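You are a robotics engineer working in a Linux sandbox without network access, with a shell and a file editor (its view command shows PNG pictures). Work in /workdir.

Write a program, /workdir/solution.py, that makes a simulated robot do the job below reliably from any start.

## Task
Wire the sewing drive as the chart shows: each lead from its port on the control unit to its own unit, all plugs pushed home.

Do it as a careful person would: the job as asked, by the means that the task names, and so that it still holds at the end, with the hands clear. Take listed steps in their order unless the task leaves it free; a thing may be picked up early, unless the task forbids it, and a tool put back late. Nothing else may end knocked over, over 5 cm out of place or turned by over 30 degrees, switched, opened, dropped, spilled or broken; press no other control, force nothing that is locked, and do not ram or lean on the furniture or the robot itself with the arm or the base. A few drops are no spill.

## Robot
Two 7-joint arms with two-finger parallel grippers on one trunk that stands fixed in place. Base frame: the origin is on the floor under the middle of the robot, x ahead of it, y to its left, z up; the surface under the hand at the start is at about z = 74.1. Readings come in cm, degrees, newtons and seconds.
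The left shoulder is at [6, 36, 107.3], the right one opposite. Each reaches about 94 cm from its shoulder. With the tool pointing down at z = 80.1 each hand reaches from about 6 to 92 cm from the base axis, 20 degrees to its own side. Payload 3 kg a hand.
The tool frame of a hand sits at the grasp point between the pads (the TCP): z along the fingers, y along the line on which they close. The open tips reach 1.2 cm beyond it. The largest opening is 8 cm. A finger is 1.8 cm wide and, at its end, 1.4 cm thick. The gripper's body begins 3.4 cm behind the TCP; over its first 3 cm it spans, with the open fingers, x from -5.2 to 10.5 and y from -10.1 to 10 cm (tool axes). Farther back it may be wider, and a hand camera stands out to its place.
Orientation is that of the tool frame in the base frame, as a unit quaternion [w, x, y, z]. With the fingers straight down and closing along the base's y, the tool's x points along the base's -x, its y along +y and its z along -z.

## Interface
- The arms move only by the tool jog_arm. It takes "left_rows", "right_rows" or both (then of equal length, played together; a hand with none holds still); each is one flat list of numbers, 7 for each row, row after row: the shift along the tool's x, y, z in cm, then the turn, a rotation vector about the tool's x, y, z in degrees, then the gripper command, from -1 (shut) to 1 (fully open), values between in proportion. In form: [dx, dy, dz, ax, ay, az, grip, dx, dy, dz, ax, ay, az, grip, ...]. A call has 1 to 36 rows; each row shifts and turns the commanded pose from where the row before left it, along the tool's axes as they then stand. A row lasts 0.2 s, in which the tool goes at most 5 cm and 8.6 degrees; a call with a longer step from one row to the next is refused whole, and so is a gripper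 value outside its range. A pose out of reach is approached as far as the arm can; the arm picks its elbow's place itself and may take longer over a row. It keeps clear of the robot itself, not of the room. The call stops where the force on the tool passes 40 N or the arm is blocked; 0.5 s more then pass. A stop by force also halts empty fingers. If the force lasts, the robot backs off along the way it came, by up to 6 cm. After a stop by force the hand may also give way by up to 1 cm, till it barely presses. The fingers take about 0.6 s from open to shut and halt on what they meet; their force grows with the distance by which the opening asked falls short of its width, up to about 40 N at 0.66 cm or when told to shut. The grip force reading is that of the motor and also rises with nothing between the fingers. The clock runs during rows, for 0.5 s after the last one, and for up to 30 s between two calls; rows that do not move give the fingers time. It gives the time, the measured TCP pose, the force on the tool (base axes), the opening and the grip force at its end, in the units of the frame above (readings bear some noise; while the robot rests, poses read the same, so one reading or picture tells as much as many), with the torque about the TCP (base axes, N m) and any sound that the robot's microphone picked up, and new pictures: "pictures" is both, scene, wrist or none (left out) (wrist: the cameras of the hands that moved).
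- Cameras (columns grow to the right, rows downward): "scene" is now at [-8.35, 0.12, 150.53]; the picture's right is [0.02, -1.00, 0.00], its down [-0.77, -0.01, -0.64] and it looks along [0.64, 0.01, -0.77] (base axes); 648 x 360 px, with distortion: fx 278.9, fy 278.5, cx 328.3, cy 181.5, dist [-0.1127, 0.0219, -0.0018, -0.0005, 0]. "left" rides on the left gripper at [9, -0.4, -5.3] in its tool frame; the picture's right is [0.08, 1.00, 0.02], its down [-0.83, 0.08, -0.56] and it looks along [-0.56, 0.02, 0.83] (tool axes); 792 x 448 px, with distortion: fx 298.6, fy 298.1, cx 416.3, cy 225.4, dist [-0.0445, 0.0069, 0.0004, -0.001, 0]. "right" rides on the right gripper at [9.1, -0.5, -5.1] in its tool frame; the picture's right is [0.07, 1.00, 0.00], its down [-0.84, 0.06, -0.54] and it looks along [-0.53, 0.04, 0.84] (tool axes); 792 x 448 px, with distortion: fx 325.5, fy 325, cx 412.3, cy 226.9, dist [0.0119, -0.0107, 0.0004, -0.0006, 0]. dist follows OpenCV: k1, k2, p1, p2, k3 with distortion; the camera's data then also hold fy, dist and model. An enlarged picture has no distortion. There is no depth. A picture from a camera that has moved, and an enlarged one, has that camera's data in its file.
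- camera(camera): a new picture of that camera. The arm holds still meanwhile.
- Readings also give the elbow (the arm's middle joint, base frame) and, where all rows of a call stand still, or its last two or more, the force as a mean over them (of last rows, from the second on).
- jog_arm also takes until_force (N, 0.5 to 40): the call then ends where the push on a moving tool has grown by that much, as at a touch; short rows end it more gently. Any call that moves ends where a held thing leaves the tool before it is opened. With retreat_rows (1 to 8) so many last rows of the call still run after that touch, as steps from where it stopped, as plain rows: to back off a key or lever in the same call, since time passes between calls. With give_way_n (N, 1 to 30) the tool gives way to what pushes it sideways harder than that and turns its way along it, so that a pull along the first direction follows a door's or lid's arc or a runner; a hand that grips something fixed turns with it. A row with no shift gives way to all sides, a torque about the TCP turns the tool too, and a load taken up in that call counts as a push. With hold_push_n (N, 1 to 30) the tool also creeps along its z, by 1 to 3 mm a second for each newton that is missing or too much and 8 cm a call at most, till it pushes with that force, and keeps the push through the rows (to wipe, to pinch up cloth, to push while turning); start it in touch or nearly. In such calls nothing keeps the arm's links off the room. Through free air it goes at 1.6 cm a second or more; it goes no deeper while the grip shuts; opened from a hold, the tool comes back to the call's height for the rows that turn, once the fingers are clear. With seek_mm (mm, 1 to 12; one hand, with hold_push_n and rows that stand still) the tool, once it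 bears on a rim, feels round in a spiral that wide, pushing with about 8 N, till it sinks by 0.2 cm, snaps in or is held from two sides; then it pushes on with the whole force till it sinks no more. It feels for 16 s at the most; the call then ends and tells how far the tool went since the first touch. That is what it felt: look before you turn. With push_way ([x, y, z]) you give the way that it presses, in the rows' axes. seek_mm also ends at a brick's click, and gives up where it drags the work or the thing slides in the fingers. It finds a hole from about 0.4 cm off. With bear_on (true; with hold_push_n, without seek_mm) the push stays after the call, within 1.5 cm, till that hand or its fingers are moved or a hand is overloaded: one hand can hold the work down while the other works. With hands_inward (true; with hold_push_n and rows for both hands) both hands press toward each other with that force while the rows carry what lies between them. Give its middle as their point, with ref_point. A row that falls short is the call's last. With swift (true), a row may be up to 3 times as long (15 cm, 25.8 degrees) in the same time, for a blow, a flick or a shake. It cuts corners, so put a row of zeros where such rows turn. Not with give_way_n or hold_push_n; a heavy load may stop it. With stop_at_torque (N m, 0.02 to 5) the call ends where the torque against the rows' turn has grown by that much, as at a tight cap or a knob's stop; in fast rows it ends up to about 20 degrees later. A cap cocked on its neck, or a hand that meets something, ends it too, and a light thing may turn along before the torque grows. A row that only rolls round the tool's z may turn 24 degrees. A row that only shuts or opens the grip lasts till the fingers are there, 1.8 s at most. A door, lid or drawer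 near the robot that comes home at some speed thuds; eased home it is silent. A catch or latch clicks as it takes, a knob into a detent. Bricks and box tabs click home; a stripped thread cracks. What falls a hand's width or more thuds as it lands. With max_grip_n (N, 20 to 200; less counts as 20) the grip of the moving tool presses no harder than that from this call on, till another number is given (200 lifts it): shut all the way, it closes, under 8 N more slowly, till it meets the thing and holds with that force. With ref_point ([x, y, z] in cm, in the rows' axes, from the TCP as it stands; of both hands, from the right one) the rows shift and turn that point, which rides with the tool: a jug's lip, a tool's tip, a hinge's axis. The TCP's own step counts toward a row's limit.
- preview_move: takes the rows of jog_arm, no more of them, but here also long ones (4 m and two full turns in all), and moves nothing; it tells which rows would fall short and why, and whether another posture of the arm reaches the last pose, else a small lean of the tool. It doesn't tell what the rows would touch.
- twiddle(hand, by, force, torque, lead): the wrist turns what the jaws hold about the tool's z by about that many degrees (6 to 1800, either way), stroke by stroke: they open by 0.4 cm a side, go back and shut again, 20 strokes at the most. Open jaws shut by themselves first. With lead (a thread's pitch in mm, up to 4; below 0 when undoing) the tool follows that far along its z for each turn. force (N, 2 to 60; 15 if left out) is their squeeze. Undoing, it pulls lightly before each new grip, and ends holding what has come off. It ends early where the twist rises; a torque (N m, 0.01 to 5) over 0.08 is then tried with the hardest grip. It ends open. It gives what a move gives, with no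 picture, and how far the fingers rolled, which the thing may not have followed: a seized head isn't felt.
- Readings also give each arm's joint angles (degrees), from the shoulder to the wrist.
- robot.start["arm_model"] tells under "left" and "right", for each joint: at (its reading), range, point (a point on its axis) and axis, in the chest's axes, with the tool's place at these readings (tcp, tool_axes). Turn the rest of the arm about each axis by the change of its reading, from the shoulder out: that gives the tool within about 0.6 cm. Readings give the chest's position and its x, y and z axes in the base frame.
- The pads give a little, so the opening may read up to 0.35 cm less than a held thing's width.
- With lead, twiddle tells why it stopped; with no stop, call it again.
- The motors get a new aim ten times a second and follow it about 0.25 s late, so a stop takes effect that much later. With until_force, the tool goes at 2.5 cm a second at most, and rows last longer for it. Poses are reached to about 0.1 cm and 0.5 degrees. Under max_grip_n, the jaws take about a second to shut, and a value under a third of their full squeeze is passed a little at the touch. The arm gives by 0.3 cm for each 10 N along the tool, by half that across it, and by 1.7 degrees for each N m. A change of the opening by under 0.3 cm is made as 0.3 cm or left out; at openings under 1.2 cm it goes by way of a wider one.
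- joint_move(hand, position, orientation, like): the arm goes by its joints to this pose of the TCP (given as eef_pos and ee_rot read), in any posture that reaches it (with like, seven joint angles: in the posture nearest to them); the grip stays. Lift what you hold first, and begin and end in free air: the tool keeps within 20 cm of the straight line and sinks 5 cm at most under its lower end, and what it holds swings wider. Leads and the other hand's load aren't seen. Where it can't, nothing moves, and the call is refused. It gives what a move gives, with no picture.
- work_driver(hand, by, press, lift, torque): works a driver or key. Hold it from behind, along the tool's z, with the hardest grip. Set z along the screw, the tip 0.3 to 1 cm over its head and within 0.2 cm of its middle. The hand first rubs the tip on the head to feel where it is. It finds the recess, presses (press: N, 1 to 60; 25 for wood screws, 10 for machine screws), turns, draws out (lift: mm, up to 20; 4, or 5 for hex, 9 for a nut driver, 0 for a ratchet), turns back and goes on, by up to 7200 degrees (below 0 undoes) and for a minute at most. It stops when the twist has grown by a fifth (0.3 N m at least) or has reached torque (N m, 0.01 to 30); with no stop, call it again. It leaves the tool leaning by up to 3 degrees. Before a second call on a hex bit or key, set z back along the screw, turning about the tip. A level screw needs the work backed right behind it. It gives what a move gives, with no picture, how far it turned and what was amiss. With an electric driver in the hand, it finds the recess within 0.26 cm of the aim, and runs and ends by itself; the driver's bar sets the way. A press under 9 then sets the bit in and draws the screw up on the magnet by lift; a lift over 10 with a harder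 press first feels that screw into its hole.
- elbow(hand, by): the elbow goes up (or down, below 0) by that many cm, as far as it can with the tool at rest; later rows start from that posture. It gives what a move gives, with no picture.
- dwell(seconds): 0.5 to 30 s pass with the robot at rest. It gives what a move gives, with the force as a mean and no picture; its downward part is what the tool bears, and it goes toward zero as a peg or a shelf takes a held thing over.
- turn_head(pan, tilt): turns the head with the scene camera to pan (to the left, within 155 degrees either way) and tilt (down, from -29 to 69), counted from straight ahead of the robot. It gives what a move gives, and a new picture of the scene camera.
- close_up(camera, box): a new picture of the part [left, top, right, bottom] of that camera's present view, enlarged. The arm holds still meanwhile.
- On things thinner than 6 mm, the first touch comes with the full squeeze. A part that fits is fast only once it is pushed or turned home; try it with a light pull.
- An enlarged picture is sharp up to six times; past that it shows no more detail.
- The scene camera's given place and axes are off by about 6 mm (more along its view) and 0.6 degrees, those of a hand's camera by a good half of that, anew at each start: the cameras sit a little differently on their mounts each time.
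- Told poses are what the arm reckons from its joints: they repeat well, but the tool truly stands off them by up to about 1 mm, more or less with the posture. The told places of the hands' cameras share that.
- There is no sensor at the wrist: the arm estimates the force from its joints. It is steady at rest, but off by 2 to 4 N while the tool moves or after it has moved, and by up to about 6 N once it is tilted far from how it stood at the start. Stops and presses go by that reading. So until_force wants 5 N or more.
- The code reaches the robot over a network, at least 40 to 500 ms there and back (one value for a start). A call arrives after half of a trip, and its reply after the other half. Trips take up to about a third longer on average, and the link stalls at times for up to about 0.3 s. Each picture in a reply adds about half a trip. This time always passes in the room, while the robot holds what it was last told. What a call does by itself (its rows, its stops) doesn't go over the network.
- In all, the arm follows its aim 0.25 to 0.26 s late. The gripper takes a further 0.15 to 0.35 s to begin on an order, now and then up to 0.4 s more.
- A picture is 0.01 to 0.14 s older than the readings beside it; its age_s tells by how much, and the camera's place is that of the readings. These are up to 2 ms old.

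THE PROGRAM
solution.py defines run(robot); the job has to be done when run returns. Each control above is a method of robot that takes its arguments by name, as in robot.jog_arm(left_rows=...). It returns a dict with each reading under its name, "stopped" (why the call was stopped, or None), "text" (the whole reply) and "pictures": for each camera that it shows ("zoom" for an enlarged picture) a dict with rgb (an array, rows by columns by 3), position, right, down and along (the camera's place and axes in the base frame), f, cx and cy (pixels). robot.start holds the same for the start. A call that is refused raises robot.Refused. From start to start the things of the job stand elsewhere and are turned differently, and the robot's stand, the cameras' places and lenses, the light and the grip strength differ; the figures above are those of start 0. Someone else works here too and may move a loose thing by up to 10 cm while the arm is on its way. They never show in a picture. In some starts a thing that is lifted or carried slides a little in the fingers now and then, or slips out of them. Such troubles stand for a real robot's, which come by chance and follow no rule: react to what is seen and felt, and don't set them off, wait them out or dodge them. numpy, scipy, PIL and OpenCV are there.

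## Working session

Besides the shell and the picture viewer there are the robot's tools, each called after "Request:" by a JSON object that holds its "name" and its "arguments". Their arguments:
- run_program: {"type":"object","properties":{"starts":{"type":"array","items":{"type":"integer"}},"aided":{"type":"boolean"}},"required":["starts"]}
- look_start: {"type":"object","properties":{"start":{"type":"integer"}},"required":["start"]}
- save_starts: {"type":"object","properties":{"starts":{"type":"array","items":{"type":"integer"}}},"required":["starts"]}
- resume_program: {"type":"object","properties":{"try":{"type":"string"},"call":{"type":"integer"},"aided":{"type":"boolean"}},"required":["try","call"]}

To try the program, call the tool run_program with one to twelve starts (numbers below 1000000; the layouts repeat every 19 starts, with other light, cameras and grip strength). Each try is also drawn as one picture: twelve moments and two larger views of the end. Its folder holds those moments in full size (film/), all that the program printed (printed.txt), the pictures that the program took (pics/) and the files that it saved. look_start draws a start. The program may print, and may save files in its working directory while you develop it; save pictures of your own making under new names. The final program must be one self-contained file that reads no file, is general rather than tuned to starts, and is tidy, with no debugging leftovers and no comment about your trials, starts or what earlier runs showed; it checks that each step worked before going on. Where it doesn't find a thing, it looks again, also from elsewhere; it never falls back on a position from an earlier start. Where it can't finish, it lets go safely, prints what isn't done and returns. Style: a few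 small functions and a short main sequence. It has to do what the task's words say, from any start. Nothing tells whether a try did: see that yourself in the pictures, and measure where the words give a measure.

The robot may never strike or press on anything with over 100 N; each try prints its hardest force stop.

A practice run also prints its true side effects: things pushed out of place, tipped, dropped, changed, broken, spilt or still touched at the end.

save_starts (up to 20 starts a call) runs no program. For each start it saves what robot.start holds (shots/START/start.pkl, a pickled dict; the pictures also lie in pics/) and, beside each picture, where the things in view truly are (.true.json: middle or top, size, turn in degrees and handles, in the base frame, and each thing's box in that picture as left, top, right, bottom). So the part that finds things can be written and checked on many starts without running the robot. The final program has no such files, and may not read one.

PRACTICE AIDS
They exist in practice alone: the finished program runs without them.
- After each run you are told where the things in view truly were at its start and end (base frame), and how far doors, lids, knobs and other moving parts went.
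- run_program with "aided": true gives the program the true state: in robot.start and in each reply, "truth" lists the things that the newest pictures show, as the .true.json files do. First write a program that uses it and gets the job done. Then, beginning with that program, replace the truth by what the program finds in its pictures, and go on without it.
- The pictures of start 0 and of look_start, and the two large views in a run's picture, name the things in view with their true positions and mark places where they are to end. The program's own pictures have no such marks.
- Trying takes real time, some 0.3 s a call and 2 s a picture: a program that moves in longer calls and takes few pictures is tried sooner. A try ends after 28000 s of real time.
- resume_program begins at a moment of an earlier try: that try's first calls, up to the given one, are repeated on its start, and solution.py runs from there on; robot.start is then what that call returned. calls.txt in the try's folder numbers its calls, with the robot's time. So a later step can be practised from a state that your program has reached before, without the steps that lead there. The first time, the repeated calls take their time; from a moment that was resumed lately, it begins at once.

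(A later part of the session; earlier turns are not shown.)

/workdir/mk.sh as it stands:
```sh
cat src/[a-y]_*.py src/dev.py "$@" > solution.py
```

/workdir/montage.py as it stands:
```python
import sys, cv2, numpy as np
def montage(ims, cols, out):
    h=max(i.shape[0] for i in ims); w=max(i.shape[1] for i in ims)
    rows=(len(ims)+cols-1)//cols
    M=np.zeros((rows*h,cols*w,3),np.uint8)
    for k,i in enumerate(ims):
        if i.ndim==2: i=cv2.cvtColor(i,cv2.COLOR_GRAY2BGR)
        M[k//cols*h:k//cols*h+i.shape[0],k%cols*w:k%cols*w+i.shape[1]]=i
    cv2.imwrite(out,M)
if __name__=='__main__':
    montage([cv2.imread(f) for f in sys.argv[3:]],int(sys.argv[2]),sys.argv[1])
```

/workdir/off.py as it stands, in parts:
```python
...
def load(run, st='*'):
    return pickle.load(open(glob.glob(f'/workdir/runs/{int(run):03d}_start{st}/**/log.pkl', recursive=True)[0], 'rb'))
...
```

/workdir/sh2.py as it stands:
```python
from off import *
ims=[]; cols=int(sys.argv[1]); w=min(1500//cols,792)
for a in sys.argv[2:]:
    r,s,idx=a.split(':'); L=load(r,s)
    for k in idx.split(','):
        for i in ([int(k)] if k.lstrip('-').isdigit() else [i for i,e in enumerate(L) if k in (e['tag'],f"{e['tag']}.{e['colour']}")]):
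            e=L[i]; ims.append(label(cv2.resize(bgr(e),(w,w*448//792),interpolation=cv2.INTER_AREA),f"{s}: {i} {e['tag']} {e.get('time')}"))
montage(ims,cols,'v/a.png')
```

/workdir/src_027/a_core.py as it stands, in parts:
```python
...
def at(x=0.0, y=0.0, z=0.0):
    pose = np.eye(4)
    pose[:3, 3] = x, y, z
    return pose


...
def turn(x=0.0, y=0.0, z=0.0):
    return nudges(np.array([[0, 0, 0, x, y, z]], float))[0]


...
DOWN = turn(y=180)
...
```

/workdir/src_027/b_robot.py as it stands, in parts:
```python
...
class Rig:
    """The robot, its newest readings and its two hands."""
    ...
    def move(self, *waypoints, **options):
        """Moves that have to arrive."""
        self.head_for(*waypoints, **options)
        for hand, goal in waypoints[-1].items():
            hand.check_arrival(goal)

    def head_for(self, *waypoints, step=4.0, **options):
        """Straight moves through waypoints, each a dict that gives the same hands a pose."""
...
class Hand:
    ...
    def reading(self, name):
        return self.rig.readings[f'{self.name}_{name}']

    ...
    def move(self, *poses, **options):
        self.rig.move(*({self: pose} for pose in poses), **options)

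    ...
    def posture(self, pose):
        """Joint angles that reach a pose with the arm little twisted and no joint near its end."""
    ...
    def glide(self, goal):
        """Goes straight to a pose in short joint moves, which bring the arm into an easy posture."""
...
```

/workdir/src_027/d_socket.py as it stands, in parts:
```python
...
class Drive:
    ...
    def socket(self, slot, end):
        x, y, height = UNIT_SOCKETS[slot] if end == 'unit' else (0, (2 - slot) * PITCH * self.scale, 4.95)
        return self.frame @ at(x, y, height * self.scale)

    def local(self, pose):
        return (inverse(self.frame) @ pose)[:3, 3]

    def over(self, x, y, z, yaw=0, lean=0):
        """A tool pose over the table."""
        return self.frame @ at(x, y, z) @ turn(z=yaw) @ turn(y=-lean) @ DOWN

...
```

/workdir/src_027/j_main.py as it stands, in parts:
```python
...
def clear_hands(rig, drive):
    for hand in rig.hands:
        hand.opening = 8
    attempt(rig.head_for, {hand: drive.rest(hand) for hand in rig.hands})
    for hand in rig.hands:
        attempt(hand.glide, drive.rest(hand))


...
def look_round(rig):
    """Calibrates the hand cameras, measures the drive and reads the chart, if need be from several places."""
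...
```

```bash
cd /workdir && grep -E -A1 "SETBACK|LEAD" runs/027_start14/notes.txt | grep -v "^--" | cut -c1-210 | tail -42
```

```text
 233.8 choice [ 44.05 -19.35  75.21] 0.58 cost 16.04 1.8 3.0 #49 true [ 0.16  0.19 -0.27] tilt 89/90 yaw -4
 455.4 LEAD blue
 455.4 choice [54.83  7.85 75.22] 0.6 cost 0.16 3.0 -0.6 #90 true [ 0.01  0.05 -0.27] tilt 84/88 yaw -7
 613.0 SETBACK it found no way there; nothing moved ['plug_in:903', 'approach:877', 'glide:288'] 
 613.0    joints [24, 17, 26, 131, 6, 16, -33] [-22, -8, 25, 162, 6, 7, 2]
 618.9 SETBACK it found no way there; nothing moved ['plug_in:903', 'approach:877', 'glide:288'] 
 618.9    joints [24, 17, 26, 131, 6, 16, -33] [-15, -8, 17, 163, -1, 7, 8]
 624.3 SETBACK it found no way there; nothing moved ['plug_in:903', 'approach:877', 'glide:288'] 
 624.3    joints [23, 17, 26, 130, 6, 16, -34] [-14, -8, 16, 162, 0, 8, 8]
 659.5 LEAD blue
 659.5 SETBACK no blue plug is seen within reach of the fingers ['pick_up:701', 'aim_at_plug:690'] 
 659.5    joints [17, -12, 30, 141, 8, 50, 36] [3, -49, 3, 170, 2, 58, 8]
 684.3 LEAD blue
 684.3 choice [ 35.79 -24.49  75.22] 0.4 cost 0.0 3.0 -0.0 #131 true [-0.12 -0.24 -0.09] tilt 92/90 yaw 6
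 750.3 SETBACK it found no way there; nothing moved ['take_hanging_plug:822', 'present_plug:805', 'find_hanging_plug:746', 'glide:288'] 
 750.3    joints [64, 0, -16, 141, -25, 14, 17] [-91, -66, 42, 124, 40, 110, 20]
 778.9 SETBACK it found no way there; nothing moved ['take_hanging_plug:822', 'present_plug:805', 'find_hanging_plug:746', 'glide:288'] 
 778.9    joints [64, 0, -16, 141, -25, 13, 17] [-90, -66, 42, 124, 40, 110, 20]
 807.4 SETBACK it found no way there; nothing moved ['take_hanging_plug:822', 'present_plug:805', 'find_hanging_plug:746', 'glide:288'] 
 807.4    joints [61, 0, -13, 141, -25, 13, 17] [-90, -66, 42, 124, 40, 109, 20]
 848.0 LEAD red
 848.0 choice [ 47.97 -36.7   75.16] 0.65 cost 0.0 2.5 -0.1 #143 true [ 0.03 -0.19  0.08] tilt 96/90 yaw -7
1066.6 LEAD white
1066.6 choice [ 30.41 -34.26  75.16] 0.67 cost 2.38 1.8 2.8 #184 true [ 0.08 -0.05  0.09] tilt 90/90 yaw 1
1080.2 SETBACK the right hand did not get there ['pick_up:701', 'aim_at_plug:692', 'look_closer:678', 'move:251', 'move:196'] ['right hand out of reach, approached as far as the arm can: row 2 (row 2: joint 4 a
1080.2    joints [1, -27, 0, 156, 0, 50, -5] [52, -91, -62, 174, -62, 94, -15]
1098.7 LEAD white
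1098.7 choice [ 30.41 -34.28  75.16] 0.67 cost 3.06 1.8 2.8 #190 true [ 0.03 -0.1   0.08] tilt 91/90 yaw 1
1112.8 SETBACK the right hand did not get there ['pick_up:701', 'aim_at_plug:692', 'look_closer:678', 'move:251', 'move:196'] ['right hand out of reach, approached as far as the arm can: row 2 (row 2: joint 4 a
1112.8    joints [1, -26, 0, 156, 0, 50, -5] [52, -92, -62, 174, -62, 95, -13]
1133.2 LEAD white
1133.2 choice [ 62.47 -35.46  75.1 ] 0.41 cost 7.27 2.5 0.1 #196 true [ -9.3  -27.61 -11.61] tilt 121/90 yaw -36
1149.4 SETBACK no white plug is seen within reach of the fingers ['pick_up:701', 'aim_at_plug:693'] 
1149.4    joints [1, -26, -1, 156, 0, 50, -5] [7, 23, -5, 122, 3, 36, -140]
1169.1 LEAD blue
1169.1 choice [ 35.14 -24.94  75.18] 0.71 cost 0.06 3.0 0.1 #204 true [-0.08 -0.11  0.13] tilt 80/82 yaw 5
1352.3 SETBACK it found no way there; nothing moved ['plug_in:903', 'approach:877', 'glide:288'] 
1352.3    joints [12, 19, 36, 130, -5, 16, -25] [-18, -8, 20, 162, 1, 7, 7]
1357.4 SETBACK it found no way there; nothing moved ['plug_in:903', 'approach:877', 'glide:288'] 
1357.4    joints [13, 19, 36, 130, -5, 17, -25] [-13, -8, 14, 162, -3, 8, 9]
1362.8 SETBACK it found no way there; nothing moved ['plug_in:903', 'approach:877', 'glide:288'] 
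1362.8    joints [13, 19, 36, 130, -5, 17, -25] [-11, -8, 13, 163, -2, 7, 8]
```

```bash
cd /workdir && python3 sh2.py 3 27:7:67,71,72 27:10:69,70 27:11:18,19 27:14:134,185; grep -A1 -E "before #(71|69|18) " runs/027_start{7,10,11}/notes.txt | grep joints; grep -A1 " 402.4 near" runs/027_start7/notes.txt | tail -1; cat kem.py
```

```text
runs/027_start7/notes.txt- 103.4    joints [74, 50, -19, 95, -1, 2, -9]
runs/027_start7/notes.txt- 409.3    joints [101, 51, -41, 104, 0, 3, 3]
runs/027_start10/notes.txt-  97.5    joints [78, 54, -28, 89, -8, 13, 18]
runs/027_start10/notes.txt- 342.8    joints [82, 59, -33, 91, 3, -4, 11]
runs/027_start11/notes.txt- 102.9    joints [72, 55, -27, 91, -2, 4, 6]
 402.4    joints [91, 31, -32, 119, -13, -4, 7] [9, -44, -4, 134, -3, 90, -10]
import pickle, numpy as np
from scipy.spatial.transform import Rotation as Rot
exec(open('/workdir/kin.py').read())
_S=pickle.load(open('/workdir/shots/0/start.pkl','rb')); K={h:Kin(_S,h) for h in('left','right')}
for k in K.values():
    k.axes/=np.linalg.norm(k.axes,axis=1,keepdims=True)
    k.X=np.zeros((7,4,4))
    for j in range(7):
        k.X[j,:3,:3]=np.cross(np.eye(3),k.axes[j]); k.X[j,:3,3]=-np.cross(k.axes[j],k.points[j])
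    k.X2=k.X@k.X; k.M=np.eye(4); k.M[:3,:3]=Rot.from_matrix(k.R).as_matrix(); k.M[:3,3]=k.tcp
    k.PW=np.stack([np.c_[k.points,np.ones(7)],np.c_[k.axes,np.zeros(7)]],-1)
I4,I6=np.eye(4),np.eye(6)
def fk(h,q):
    k=K[h]; a=np.radians(q-k.at)[:,None,None]; E=I4+np.sin(a)*k.X+(1-np.cos(a))*k.X2
    for j in range(1,7): E[j]=E[j-1]@E[j]
    PW=E@k.PW; return E[6]@k.M,PW[:,:3,0],PW[:,:3,1]
def swivel(h,q):
    T,P,W=fk(h,q); s,e,w=P[0],P[3],P[4]; a=(w-s)/np.linalg.norm(w-s); u=np.array([0,0,1.]); u=u-a*(u@a); u/=np.linalg.norm(u); v=np.cross(u,a)*(1 if h=='left' else -1)
    return np.degrees(np.arctan2((e-s)@v,(e-s)@u))
def jac(h,q,goal):
    T,P,W=fk(h,q); D=goal[:3,:3]@T[:3,:3].T; e=np.empty(6); e[:3]=(goal[:3,3]-T[:3,3])/100; e[3:]=(D[2,1]-D[1,2])/2,(D[0,2]-D[2,0])/2,(D[1,0]-D[0,1])/2
    if D.trace()<2.5: e[3:]=Rot.from_matrix(D).as_rotvec()
    r=(T[:3,3]-P)/100; J=np.empty((6,7)); J[3:]=W.T; J[:3]=(W[:,[1,2,0]]*r[:,[2,0,1]]-W[:,[2,0,1]]*r[:,[1,2,0]]).T
    return J,e
def step(h,q,goal,it=2):
    k=K[h]
    for i in range(14):
        J,e=jac(h,q,goal); err=max(abs(e[:3]).max()*100,abs(e[3:]).max()*30)
        if i and err<.1: break
        ease=np.radians(np.maximum(k.lo+30-q,0)-np.maximum(q-k.hi+30,0))*.3*(i==0)
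        d=np.degrees(ease+J.T@np.linalg.solve(J@J.T+2e-4*I6,e-J@ease)); q=np.minimum(np.maximum(q+d/max(1,abs(d).max()/12),k.lo),k.hi)
    return q,err
def room(h,q): return np.minimum(q-K[h].lo,K[h].hi-q)
def nearest(h,goal,like):
    q=np.array(like,float); k=K[h]
    for i in range(80):
        J,e=jac(h,q,goal); ease=np.radians(like-q)*.2*(i<60); d=np.degrees(ease+J.T@np.linalg.solve(J@J.T+1e-4*I6,e-J@ease))
        q=np.clip(q+d/max(1,abs(d).max()/15),k.lo,k.hi)
    return q,max(abs(e[:3]).max()*100,abs(e[3:]).max()*30)
```

View /workdir/v/a.png

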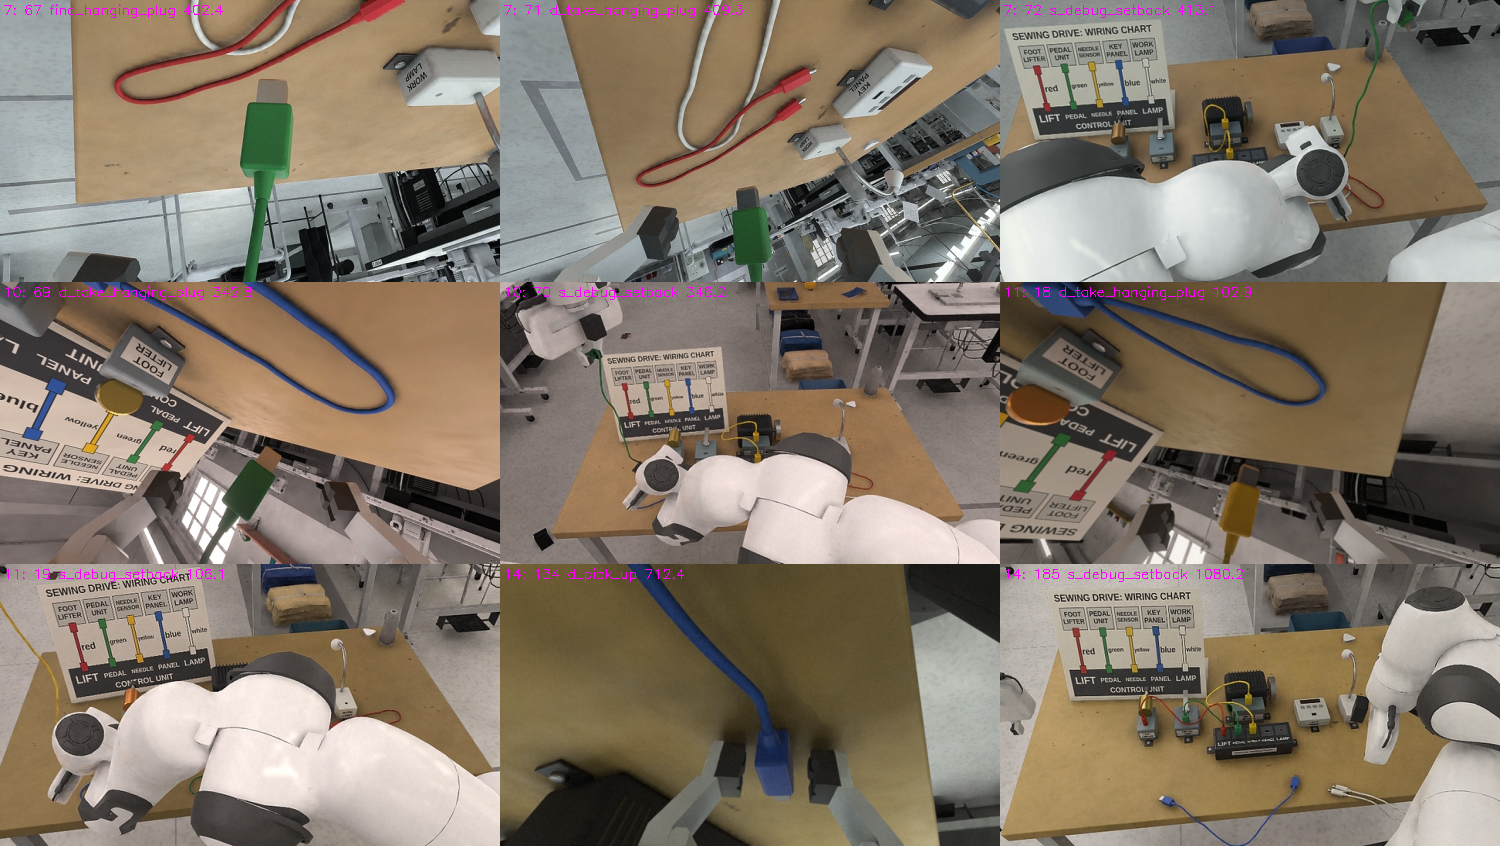

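```bash
cd /workdir && grep -E "LEAD|choice|picked|near|SETBACK" runs/027_start1/notes.txt | cut -c1-200 | awk '{ if ($2=="SETBACK") print substr($0,1,200); else print substr($0,1,112)}' | sed -n '9,44p'; echo; grep -E "LEAD|choice|picked|push|held|seated|socket|SETBACK" runs/027_start1/notes.txt | awk '$1>1650' | cut -c1-112 | tail -42
```

```text
 231.7 LEAD green
 231.7 choice [54.72 -8.2  74.95] 0.59 cost 0.0 2.9 0.1 #49 true [-0.05  0.22  0.11] tilt 81/90 yaw -3
 231.7 choice [59.45 -6.16 74.95] 0.57 cost 0.49 2.9 0.7 #49 true [-0.02  0.21  0.21] tilt 83/90 yaw -2
 252.2 choice [54.49 -7.83 74.84] 0.51 cost 0.0 2.9 -0.0 #51 true [-0.15 -0.02 -0.27] tilt 93/90 yaw 0
 252.2 choice [59.22 -5.82 74.88] 0.49 cost 0.76 2.9 -0.8 #51 true [-0.12  0.04 -0.18] tilt 93/90 yaw 2
 261.7 picked 1.63
 302.1 near [0.67 0.67 0.59 0.71] [177.  -2.   5.] #55 true [ 0.15 -0.11 -0.17] tilt 5/3 yaw 2
 363.2 near [0.68 0.68 0.53 0.7 ] [129.  -4.  13.] #65 true [-0.02 -0.01 -0.19] tilt 14/13 yaw 5
 399.3 near [0.66 0.66 0.58 0.58] [-177.   -3.   15.] #71 true [ 0.02  0.05 -0.13] tilt 16/13 yaw 4
 472.2 LEAD blue
 472.2 choice [74.16  3.65 74.98] 0.62 cost 0.36 2.9 0.2 #96 true [ 0.1   0.35 -0.03] tilt 94/90 yaw 5
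 472.2 choice [85.    3.16 74.94] 0.49 cost 0.24 2.9 -1.0 #96 true [ 0.18 -0.31 -0.5 ] tilt 108/90 yaw -32
 492.0 choice [84.39  3.28 74.96] 0.47 cost 0.13 2.9 0.1 #98 true [-0.04 -0.02  0.02] tilt 84/90 yaw 0
 492.0 choice [73.73  3.65 74.95] 0.41 cost 0.25 2.9 0.7 #98 true [-0.04 -0.05  0.07] tilt 86/90 yaw 0
 497.7 SETBACK the left hand did not get there ['pick_up:703', 'move:251', 'move:196'] ['left hand out of reach, approached as far as the arm can: row 5 (row 5: the arm is stretched; short by 1.0 cm a
 522.0 LEAD blue
 522.0 choice [74.13  3.67 74.99] 0.61 cost 0.26 2.9 0.6 #104 true [ 0.11  0.31 -0.03] tilt 92/90 yaw 3
 522.0 choice [85.48  2.45 74.77] 0.42 cost 1.24 1.8 3.5 #104 true [ 0.74 -0.44  1.09] tilt 51/90 yaw -54
 540.8 choice [73.59  3.02 74.79] 0.43 cost 0.31 2.9 1.3 #106 true [ 0.33 -0.07  0.66] tilt 47/90 yaw -0
 540.8 choice [84.36  3.26 74.93] 0.45 cost 0.18 2.9 0.7 #106 true [-0.06 -0.05  0.03] tilt 83/90 yaw 1
 552.5 picked 1.61
 594.7 near [0.72 0.69 0.69 0.74] [-114.  -18.  -35.] #110 true [ 0.01 -0.03 -0.25] tilt 39/38 yaw -61
 633.6 near [0.73 0.73 0.58 0.73] [115.  28. -27.] #116 true [ 0.04  0.04 -0.14] tilt 38/38 yaw 5
 671.0 near [0.7  0.73 0.73 0.7 ] [65. 18. 35.] #122 true [-0.01  0.08 -0.14] tilt 39/38 yaw -61
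 681.7 SETBACK the hanging plug faces the wrong way ['take_hanging_plug:822'] 
 713.1 near [0.72 0.71 0.72 0.72] [-113.  -19.  -35.] #129 true [-0.03 -0.05 -0.21] tilt 39/38 yaw -61
 751.6 near [0.73 0.73 0.57 0.73] [114.  28. -27.] #135 true [ 0.01  0.03 -0.12] tilt 38/38 yaw 6
 789.8 near [0.68 0.72 0.72 0.72] [67. 19. 35.] #141 true [-0.06  0.08 -0.15] tilt 39/38 yaw -62
 798.7 SETBACK the hanging plug faces the wrong way ['take_hanging_plug:822'] 
 830.3 near [0.71 0.71 0.68 0.71] [-113.  -19.  -35.] #148 true [-0.    0.06 -0.21] tilt 39/38 yaw -62
 865.0 near [0.72 0.73 0.56 0.74] [-67. -28.  26.] #154 true [ 0.   -0.04 -0.13] tilt 37/38 yaw 7
 901.1 near [0.72 0.72 0.7  0.7 ] [68. 19. 35.] #160 true [ 0.04  0.03 -0.11] tilt 39/38 yaw -61
 910.7 SETBACK the hanging plug faces the wrong way ['take_hanging_plug:822'] 
 942.2 LEAD blue
 942.2 choice [52.23 -7.86 75.03] 0.7 cost 0.0 2.9 0.1 #170 true [-0.14  0.38  0.3 ] tilt 85/90 yaw -4
 942.2 choice [56.42 24.64 75.03] 0.62 cost 0.0 2.9 -0.1 #170 true [-0.19 -0.36 -0.28] tilt 94/73 yaw -11

1678.2 SETBACK the hanging white plug is not to be seen ['take_hanging_plug:822', 'present_plug:805'] 
1712.5 SETBACK the hanging white plug is not to be seen ['take_hanging_plug:822', 'present_plug:805'] 
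1748.5 SETBACK the hanging white plug is not to be seen ['take_hanging_plug:822', 'present_plug:805'] 
1790.2 LEAD white
1790.2 choice [63.63  1.77 74.94] 0.69 cost 0.33 2.5 0.6 #305 true [-0.25 -0.35  0.49] tilt 92/100 yaw 3
1790.2 choice [60.03 25.36 74.91] 0.63 cost 0.5 1.8 3.1 #305 true [-0.06 -0.25  0.38] tilt 76/90 yaw 8
1805.0 choice [63.32  1.97 75.19] 0.61 cost 0.3 2.5 0.5 #307 true [-0.16 -0.04  0.14] tilt 96/100 yaw 3
1812.6 picked 1.19
1869.1 held 0.42 1.24 [ 0.28 -0.01  0.05] [ 0. -2.  1.] #317 true [ 0.02 -0.01  0.09] tilt 14/29 yaw 64
1933.2 held 0.51 1.2 [-0.14  0.11 -0.16] [ 0. -0.  1.] #327 true [ 0.11 -0.04  0.05] tilt 14/12 yaw -74
1937.7 held 0.34 1.23 [ 0.34 -0.03  0.03] [ 0. -0.  1.] #328 true [-0.09  0.04  0.06] tilt 21/36 yaw 62
1942.3 socket 0.99 [ 0.22 -0.03  0.05] 0.0
1942.3 held 0.27 1.23 [0.29 0.   0.04] [ 0. -2.  1.] #332 true [ 0.04  0.   -0.04] tilt 2/17 yaw 66
1964.4 push 0 [-0.27 -0.56  0.62] [3.3, -2.6, 7.3] None None
1966.2 held 0.28 1.23 [ 0.21 -0.01  0.05] [ 0. -2.  1.] #334 true [0.01 0.03 0.06] tilt 0/23 yaw 63
1987.1 push 8 [-0.25 -0.49  0.45] [3.3, -2.6, 6.5] None None
1988.8 held 0.37 1.23 [ 0.1  -0.04  0.06] [ 0. -2.  1.] #336 true [0.09 0.08 0.09] tilt 8/33 yaw 61
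2010.7 push -4 [ 0.89 -0.15  0.18] [-1.4, -5.5, 9.5] None None
2012.4 held 0.31 1.23 [ 0.27 -0.01  0.18] [ 0. -0.  1.] #338 true [-0.07 -0.    0.08] tilt 4/27 yaw 62
2033.5 push 7 [-0.76  0.22 -0.1 ] [-8.8, 2.0, 8.0] None None
2035.2 held 0.31 1.23 [0.31 0.   0.18] [ 0. -2.  1.] #340 true [-0.1   0.01  0.19] tilt 8/43 yaw 57
2056.2 push -7 [-0.15 -0.57  0.51] [2.5, -1.7, 7.3] None None
2057.9 SETBACK the white plug does not go in [] 
2123.9 held 0.36 1.22 [0. 0. 0.] [-0.  0. -7.] #352 true [ 0.21  0.   -0.27] tilt 6/1 yaw 36
2128.3 held 0.4 1.22 [ 0.77 -0.1  -0.44] [-0. -0. -7.] #353 true [-0.53  0.12  0.32] tilt 13/8 yaw 36
2132.9 socket 0.99 [ 0.26 -0.03  0.01] 0.0
2132.9 held 0.36 1.22 [ 0.8  -0.05 -0.46] [ 0.  0. -7.] #357 true [-0.54  0.08  0.28] tilt 7/13 yaw 36
2144.2 push 0 [ 0.41 -0.06 -0.48] [-0.2, -3.1, 3.4] snap stopped in row 3 (right hand): it sank and bears again,
2148.2 seated white unit #359 true [-0.14  0.    0.11] tilt 0/4 yaw 33
2156.0 held 0.51 1.2 [-0.17  0.05 -0.17] [-0.  1.  1.] #360 true [0.09 0.03 0.15] tilt 15/13 yaw -76
2159.7 socket 0.95 [ 0.13 -0.04 -0.18] 0.0
2159.7 held 0.5 1.2 [-0.12  0.09 -0.26] [ 0. -1.  1.] #364 true [ 0.1  -0.    0.14] tilt 1/0 yaw -76
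2169.8 push 0 [-0.23  0.1  -0.03] [-0.6, -0.5, 3.4] snap stopped in row 3 (left hand): it sank and bears again, 
2173.5 seated white port #366 true [-0.17 -0.01  0.2 ] tilt 0/0 yaw -78
2185.9 LEAD blue
2185.9 choice [61.24 11.27 75.02] 0.63 cost 0.0 2.9 0.0 #371 true [-0.19 -0.62 -0.2 ] tilt 89/90 yaw 1
2185.9 choice [63.15  0.93 74.95] 0.6 cost 0.5 1.8 3.0 #371 true [-0.03  0.19  0.18] tilt 80/90 yaw -4
2198.0 choice [60.82 11.26 75.3 ] 0.46 cost 0.0 2.9 -0.1 #373 true [-0.12  0.11 -0.37] tilt 96/90 yaw 9
2198.0 choice [62.5   1.48 74.82] 0.34 cost 1.61 2.9 -1.4 #373 true [-0.38  0.47  0.25] tilt 127/90 yaw 29
2207.4 picked 1.95
2208.6 SETBACK the grip on the blue plug failed [] 
```

```bash
cd /workdir && grep -E "near|before|far" runs/027_start1/notes.txt | awk '$1>960 && $1<1080 || $1>1810 && $1<1870' | cut -c1-112; python3 sh2.py 3 27:1:105,107,110,116,122,315,317,340,373
```

```text
1003.1 far 0.71 [0.1 1.2 1.5] [69. 16. 37.] #175 true [-0.02  0.1  -0.08] tilt 40/38 yaw -56
1006.1 near [0.71 0.71 0.69 0.69] [69. 16. 37.] #176 true [ 0.04  0.02 -0.06] tilt 40/38 yaw -56
1041.7 far 0.51 [-0.9 -0.3  1.5] [135. -27.  35.] #181 true [-0.04  0.1   0.06] tilt 43/38 yaw -12
1043.9 near [0.52 0.51 0.52 0.52] [119. -31.  27.] #182 true [-0.04  0.02 -0.04] tilt 40/38 yaw 3
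1078.5 far 0.74 [0.1 1.1 1.7] [65. 18. 36.] #187 true [ 0.02 -0.08 -0.12] tilt 40/38 yaw -60
1852.6 far 0.36 [4.8 3.  4.9] [116. -38.  13.] #310 true [-0.15 -0.28  0.23] tilt 40/6 yaw -52
1854.8 near [0.39 0.37 0.43 0.36] [-160.    8.    9.] #311 true [-0.17  0.12  0.06] tilt 12/6 yaw 45
1861.2 before #315 true [-0.16  0.04  0.17] tilt 12/7 yaw 46
```

View /workdir/v/a.png

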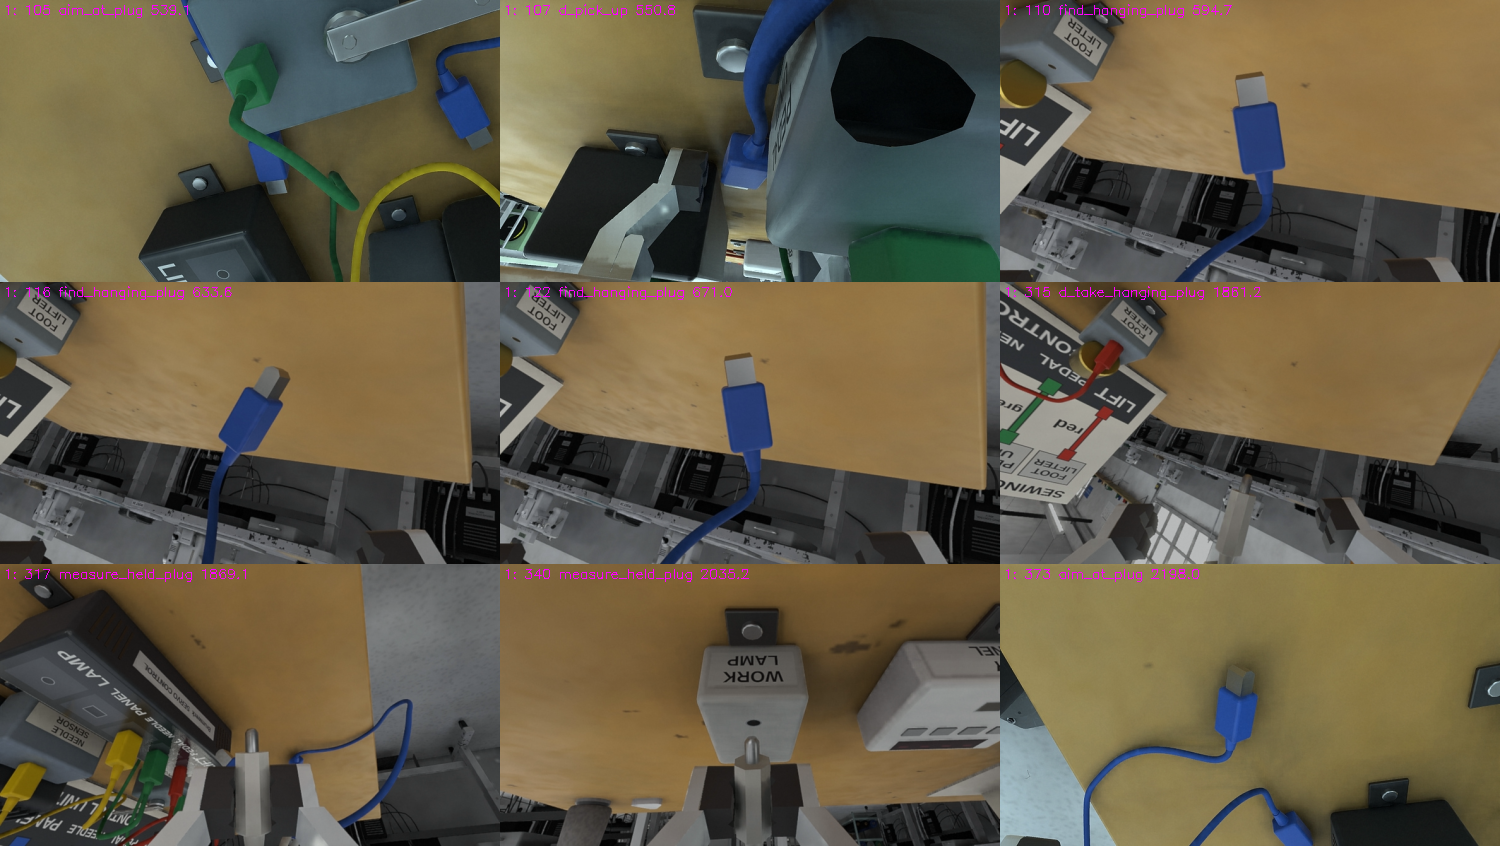

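```bash
cd /workdir
grep -E "survey (red|blue|white|green)" runs/027_start6/notes.txt | awk '$1>950 && $1<1010' | cut -c1-140;  grep -E "survey (blue|white)" runs/027_start14/notes.txt | awk '$1>650' | cut -c1-140; grep -E "survey green" runs/027_start7/notes.txt | cut -c1-140; python3 - <<'E'
from off import *
for s,t in((6,960.6),(14,659.5)): print([i for i,e in enumerate(load(27,s)) if e['tag']=='survey' and t-5<e['time']<=t])
print([(i,e['time']) for i,e in enumerate(load(27,7)) if e['tag'] in('s_run',)])
print([(i,e['time']) for i,e in enumerate(load(27,6)) if e['tag'] in('s_run',)])
E
```

```text
 960.6 survey red [] False
 960.6 survey white [([37.7, -32.8, 74.5], 0.85), ([45.5, -30.7, 74.5], 0.76)] False
 981.6 survey red [] False
 981.6 survey white [([37.8, -32.9, 74.5], 0.83), ([45.6, -30.7, 74.5], 0.77)] False
1002.1 survey red [] False
1002.1 survey white [([37.8, -32.8, 74.5], 0.83), ([45.5, -30.7, 74.5], 0.75)] False
 659.5 survey blue [] False
 659.5 survey white [([58.7, 12.0, 75.1], 0.42), ([52.8, -46.3, 75.2], 0.36)] False
 684.3 survey blue [([35.8, -24.5, 75.2], 0.4)] False
 684.3 survey white [([31.2, -34.5, 75.2], 0.68), ([31.7, -35.8, 75.1], 0.51)] False
 848.0 survey blue [([35.1, -24.9, 75.2], 0.7), ([38.8, 4.5, 75.2], 0.47)] False
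 848.0 survey white [([30.4, -34.2, 75.2], 0.66), ([63.1, -35.6, 75.1], 0.39)] False
1066.6 survey blue [([35.1, -24.9, 75.2], 0.7), ([36.2, 7.1, 75.2], 0.61)] False
1066.6 survey white [([30.4, -34.3, 75.2], 0.67), ([31.2, -35.8, 75.2], 0.65)] False
1098.7 survey blue [([36.2, 7.1, 75.3], 0.64), ([35.1, -24.6, 75.2], 0.59)] False
1098.7 survey white [([30.4, -34.3, 75.2], 0.67), ([31.2, -35.8, 75.2], 0.67)] False
1133.2 survey blue [] False
1133.2 survey white [([62.5, -35.5, 75.1], 0.41), ([65.1, 5.8, 75.1], 0.33)] False
1169.1 survey blue [([35.1, -24.9, 75.2], 0.71), ([36.3, 7.2, 75.2], 0.59)] False
1169.1 survey white [([30.4, -34.2, 75.2], 0.67), ([31.2, -35.8, 75.2], 0.67)] False
  20.6 survey green [([48.2, -14.6, 75.7], 0.58), ([44.4, -5.2, 75.8], 0.54)] False
 284.0 survey green [([48.2, -14.7, 75.7], 0.59), ([44.4, -5.5, 75.7], 0.54)] False
 646.8 survey green [([42.3, -7.7, 75.7], 0.6), ([41.4, -24.7, 75.8], 0.55)] False
 997.4 survey green [([43.0, -6.1, 75.7], 0.6), ([41.5, -24.8, 75.8], 0.53)] False
1350.4 survey green [([43.6, -3.9, 75.7], 0.61), ([41.3, -25.0, 75.7], 0.51)] False
1603.1 survey green [([44.0, -5.5, 75.7], 0.59), ([41.3, -25.0, 75.7], 0.5)] False
1829.8 survey green [([43.9, -5.2, 75.7], 0.59), ([41.3, -25.0, 75.7], 0.51)] False
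1878.1 survey green [([44.0, -5.2, 75.7], 0.58), ([41.3, -25.7, 76.0], 0.5)] False
[162, 163, 164, 165]
[122, 123, 124, 125]
[(51, 279.6), (102, 642.2), (153, 992.9), (204, 1345.4), (251, 1598.6), (292, 1825.3), (301, 1873.2)]
[(45, 232.9), (92, 487.7), (133, 705.3), (161, 956.1), (167, 976.9), (173, 997.0), (204, 1247.6), (249, 1565.5)]
```

```bash
cd /workdir && awk '$1>1825' runs/027_start7/notes.txt | grep -vE "joints|swing" | cut -c1-130 | head -30; python3 sh2.py 3 27:6:161,164,204 27:14:122,123 27:7:292,298,299,-1
```

```text
1829.8 survey green [([43.9, -5.2, 75.7], 0.59), ([41.3, -25.0, 75.7], 0.51)] False
1829.8 survey white [([43.8, -20.2, 75.7], 0.78), ([41.9, -19.9, 75.6], 0.7)] False
1829.8 LEAD white
1829.8 choice [ 43.77 -20.22  75.66] 0.78 cost 1.72 1.8 3.0 #296 true [0.08 0.02 0.4 ] tilt 89/90 yaw -0
1829.8 choice [ 41.87 -19.9   75.63] 0.7 cost 0.66 1.8 3.3 #296 true [-0.14  0.03 -0.48] tilt 70/91 yaw -16
1847.0 choice [ 43.9  -20.62  75.67] 0.63 cost 2.03 2.4 0.6 #298 true [ 0.06  0.04 -0.02] tilt 91/90 yaw -1
1847.0 choice [ 42.03 -20.11  75.63] 0.46 cost 1.72 1.8 2.6 #298 true [ 0.14 -0.09  0.27] tilt 73/91 yaw -1
1856.4 down 0.94 2.432832514795776 [ 0.06  0.03 -1.  ]
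1858.0 SETBACK the fingers met something on their way down [] 
1878.1 survey green [([44.0, -5.2, 75.7], 0.58), ([41.3, -25.7, 76.0], 0.5)] False
1878.1 survey white [([42.3, -20.3, 75.7], 0.69), ([43.9, -20.3, 75.7], 0.76)] False
1878.1 LEAD white
1878.1 choice [ 42.28 -20.34  75.67] 0.69 cost 1.65 1.8 2.8 #305 true [ 0.09 -0.05 -0.03] tilt 93/91 yaw -3
1878.1 choice [ 43.88 -20.25  75.67] 0.76 cost 1.46 1.8 2.8 #305 true [0.05 0.06 0.36] tilt 91/90 yaw -1
1894.1 choice [ 42.25 -20.35  75.66] 0.63 cost 1.4 1.8 2.8 #307 true [ 0.08  0.01 -0.04] tilt 89/91 yaw 0
1894.1 choice [ 44.03 -20.59  75.67] 0.63 cost 0.75 1.8 2.8 #307 true [0.08 0.01 0.  ] tilt 90/90 yaw -1
1902.9 down 0.11 1.75 [ 0.  0. -1.]
1904.7 picked 0.51
1944.8 far 0.65 [-0.5 -0.3  0.7] [-57.   1.  -2.] #310 true [ 0.08 -0.01 -0.  ] tilt 2/2 yaw 78
1947.3 near [0.57 0.56 0.57 0.56] [-56.   0.  -1.] #311 true [ 0.06 -0.03  0.04] tilt 1/2 yaw 77
1954.2 before #315 true [-0.    0.05  0.04] tilt 1/2 yaw 77
1962.0 held 0.5 1.2 [ 0.04 -0.02 -0.12] [-0.  1.  4.] #317 true [-0.01  0.11  0.02] tilt 17/13 yaw 25
2007.4 far 0.27 [ 5.5 -0.5  3.2] [ 36. -25. -49.] #320 true [-2.95  3.63  1.91] tilt 53/11 yaw -51
2010.1 near [0.25 0.25 0.23 0.24] [ 38. -32. -53.] #321 true [-2.22  3.82  2.51] tilt 59/11 yaw -53
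2010.1 SETBACK the hanging white plug is not to be seen ['take_hanging_plug:822', 'present_plug:805'] 
2046.8 far 0.28 [ 4.8 -0.1  3.7] [125. -57.  15.] #324 true [1.76 4.01 1.46] tilt 58/10 yaw 40
2049.3 near [0.27 0.26 0.27 0.27] [-151.   14.   59.] #325 true [ 3.57 -2.4   1.67] tilt 61/10 yaw -44
2083.6 far 0.26 [ 4.5 -1.5  4.9] [88. -7. -1.] #330 true [ 1.3   3.78 -3.52] tilt 7/10 yaw 77
2086.8 near [0.26 0.26 0.25 0.25] [109. -14.   7.] #331 true [ 3.11  3.91 -3.32] tilt 16/10 yaw 55
2093.7 before #335 true [ 1.92  2.04 -4.16] tilt 16/10 yaw 55
```

View /workdir/v/a.png

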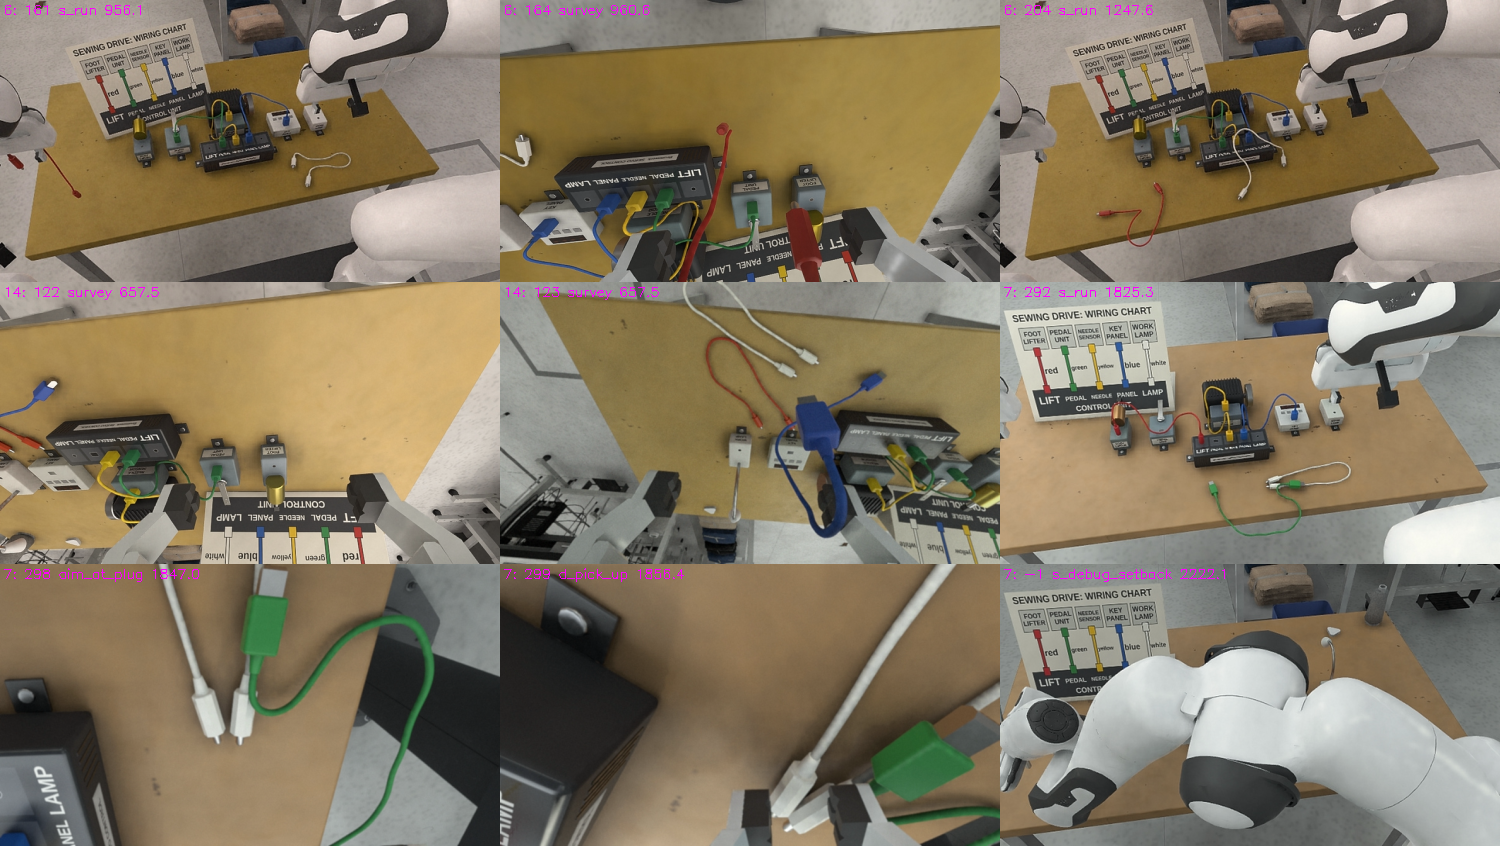

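```bash
cd /workdir && cat > x2.py <<'E'

def _run(robot):
    rig = Rig(robot); drive = look_round(rig); L, R = rig.hands
    L.move(drive.over(-12, 50, 26))
    def say(tag):
        t = [l for l in rig.readings['text'].split('\n') if not l.startswith(('left_', 'right_', 'time', 'chest', 'head'))]
        print(tag, np.round(R.reading('joint angles')).astype(int).tolist(), ' '.join(t)[60:230] if 'short' in rig.readings['text'] else '')
    for slot, end in ((3, 'unit'), (4, 'unit'), (1, 'port')):
        for lean in (30, 38):
            G = at(-0.2, 0, 0.6) @ turn(y=-lean) @ DOWN
            s = drive.socket(slot, end); x, y, _ = drive.local(s)
            clear_hands(rig, drive); L.move(drive.over(-12, 50, 26))
            rig.head_for({R: drive.over(x / 2 - 7, y, 18, lean=14 - x)})
            print('==', slot, end, lean)
            for shift in ((-2, 0, 12), (-1, 0, 6), (0, 0, 2.5)):
                P = s @ at(*shift) @ G
                try: R.glide(P); say(f'glide {shift[2]}')
                except Setback as e:
                    print('refused', R.posture(P).round().astype(int).tolist()); rig.head_for({R: P}); say(f'jog {shift[2]}')
            rig.head_for({R: s @ at(-6, 0, 15) @ DOWN})
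E
./mk.sh x2.py
```

```text
(no output)
```

Request:
{"name": "run_program", "arguments": {"starts": [14], "aided": true}}

```text
start 14: the program ran to its end; ended at 142 s after 92 calls; force stops 1, the hardest at 57 N; side effects: none; picture: runs/028_start14/film.png
truly, at the start (base frame, cm): red lead middle [37.9, -46.3, 74.7]; red plug middle [47.8, -36.6, 75.1], turned -59.0 degrees; red plug middle [47.3, -43.5, 75.1], turned -65.0 degrees; green lead middle [40.9, -8.8, 74.7]; green plug middle [39.0, -21.6, 75.1], turned -6.0 degrees; green plug middle [43.8, -19.5, 75.1], turned -10.0 degrees; yellow lead middle [39.8, 17.1, 74.7]; yellow plug middle [37.4, 6.6, 75.1], turned 8.0 degrees; yellow plug middle [39.7, 4.1, 75.1], turned -2.0 degrees; blue lead middle [55.0, 19.9, 74.8]; blue plug middle [45.8, 10.5, 75.1], turned -31.0 degrees; blue plug middle [54.7, 7.6, 75.2], turned -22.0 degrees; white lead middle [28.1, -46.5, 74.6]; white plug middle [33.5, -35.1, 75.1], turned -31.0 degrees; white plug middle [35.9, -38.5, 75.1], turned -31.0 degrees; wiring chart middle [83.0, 11.5, 87.6], turned -100.0 degrees
truly, at the end (base frame, cm): red lead middle [37.9, -46.3, 74.7]; red plug middle [47.8, -36.6, 75.1], turned -59.0 degrees; red plug middle [47.3, -43.5, 75.1], turned -65.0 degrees; green lead middle [40.9, -8.8, 74.7]; green plug middle [39.0, -21.6, 75.1], turned -6.0 degrees; green plug middle [43.8, -19.5, 75.1], turned -10.0 degrees; yellow lead middle [39.8, 17.1, 74.7]; yellow plug middle [37.4, 6.6, 75.1], turned 8.0 degrees; yellow plug middle [39.7, 4.1, 75.1], turned -2.0 degrees; blue lead middle [55.0, 19.9, 74.8]; blue plug middle [45.8, 10.5, 75.1], turned -31.0 degrees; blue plug middle [54.7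, 7.6, 75.2], turned -22.0 degrees; white lead middle [28.1, -46.5, 74.6]; white plug middle [33.5, -35.1, 75.1], turned -31.0 degrees; white plug middle [35.9, -38.5, 75.1], turned -31.0 degrees
== 3 unit 30
glide 12 [13, 4, -6, 160, 25, -14, -13] 
glide 6 [12, 18, -9, 157, 5, -24, 4] 
glide 2.5 [10, 26, -8, 153, 3, -28, 6] 
== 3 unit 38
glide 12 [17, 8, -13, 163, 9, -28, 1] 
refused [19, 22, -17, 158, 1, -36, 10]
jog 6 [-92, 67, 75, 150, -135, 50, 85] 
glide 2.5 [-86, 66, 68, 145, -139, 48, 90] 
== 4 unit 30
glide 12 [-40, 4, 15, 157, -44, -13, 26] 
glide 6 [-28, 17, 9, 156, -12, -22, -2] 
glide 2.5 [-28, 25, 11, 152, -4, -26, -9] 
== 4 unit 38
glide 12 [-36, 7, 15, 162, -18, -27, 2] 
glide 6 [-107, 65, 72, 146, -132, 36, 70] 
glide 2.5 [-102, 67, 67, 143, -138, 36, 74] 
== 1 port 30
glide 12 [8, 0, 17, 148, -71, 16, 98] 
glide 6 [94, 25, -56, 153, 11, -8, 38] 
glide 2.5 [82, 30, -45, 150, 10, -13, 40] 
== 1 port 38
glide 12 [6, 0, 21, 147, -92, 19, 118] 
glide 6 [96, 31, -54, 154, 21, -17, 36] 
glide 2.5 [86, 36, -45, 151, 18, -22, 39]
```

```bash
cd /workdir && grep -n -i -B3 -A2 -E "stop|force" runs/028_start14/calls.txt | cut -c1-220 | head -20; head -3 runs/028_start14/calls.txt | cut -c1-200; grep -n -i -E "passed|40 N|blocked" runs/027_start*/calls.txt | cut -c1-200 | head
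```

```text
1 4.0 s jog_arm
2 4.2 s close_up
3 4.5 s close_up
```

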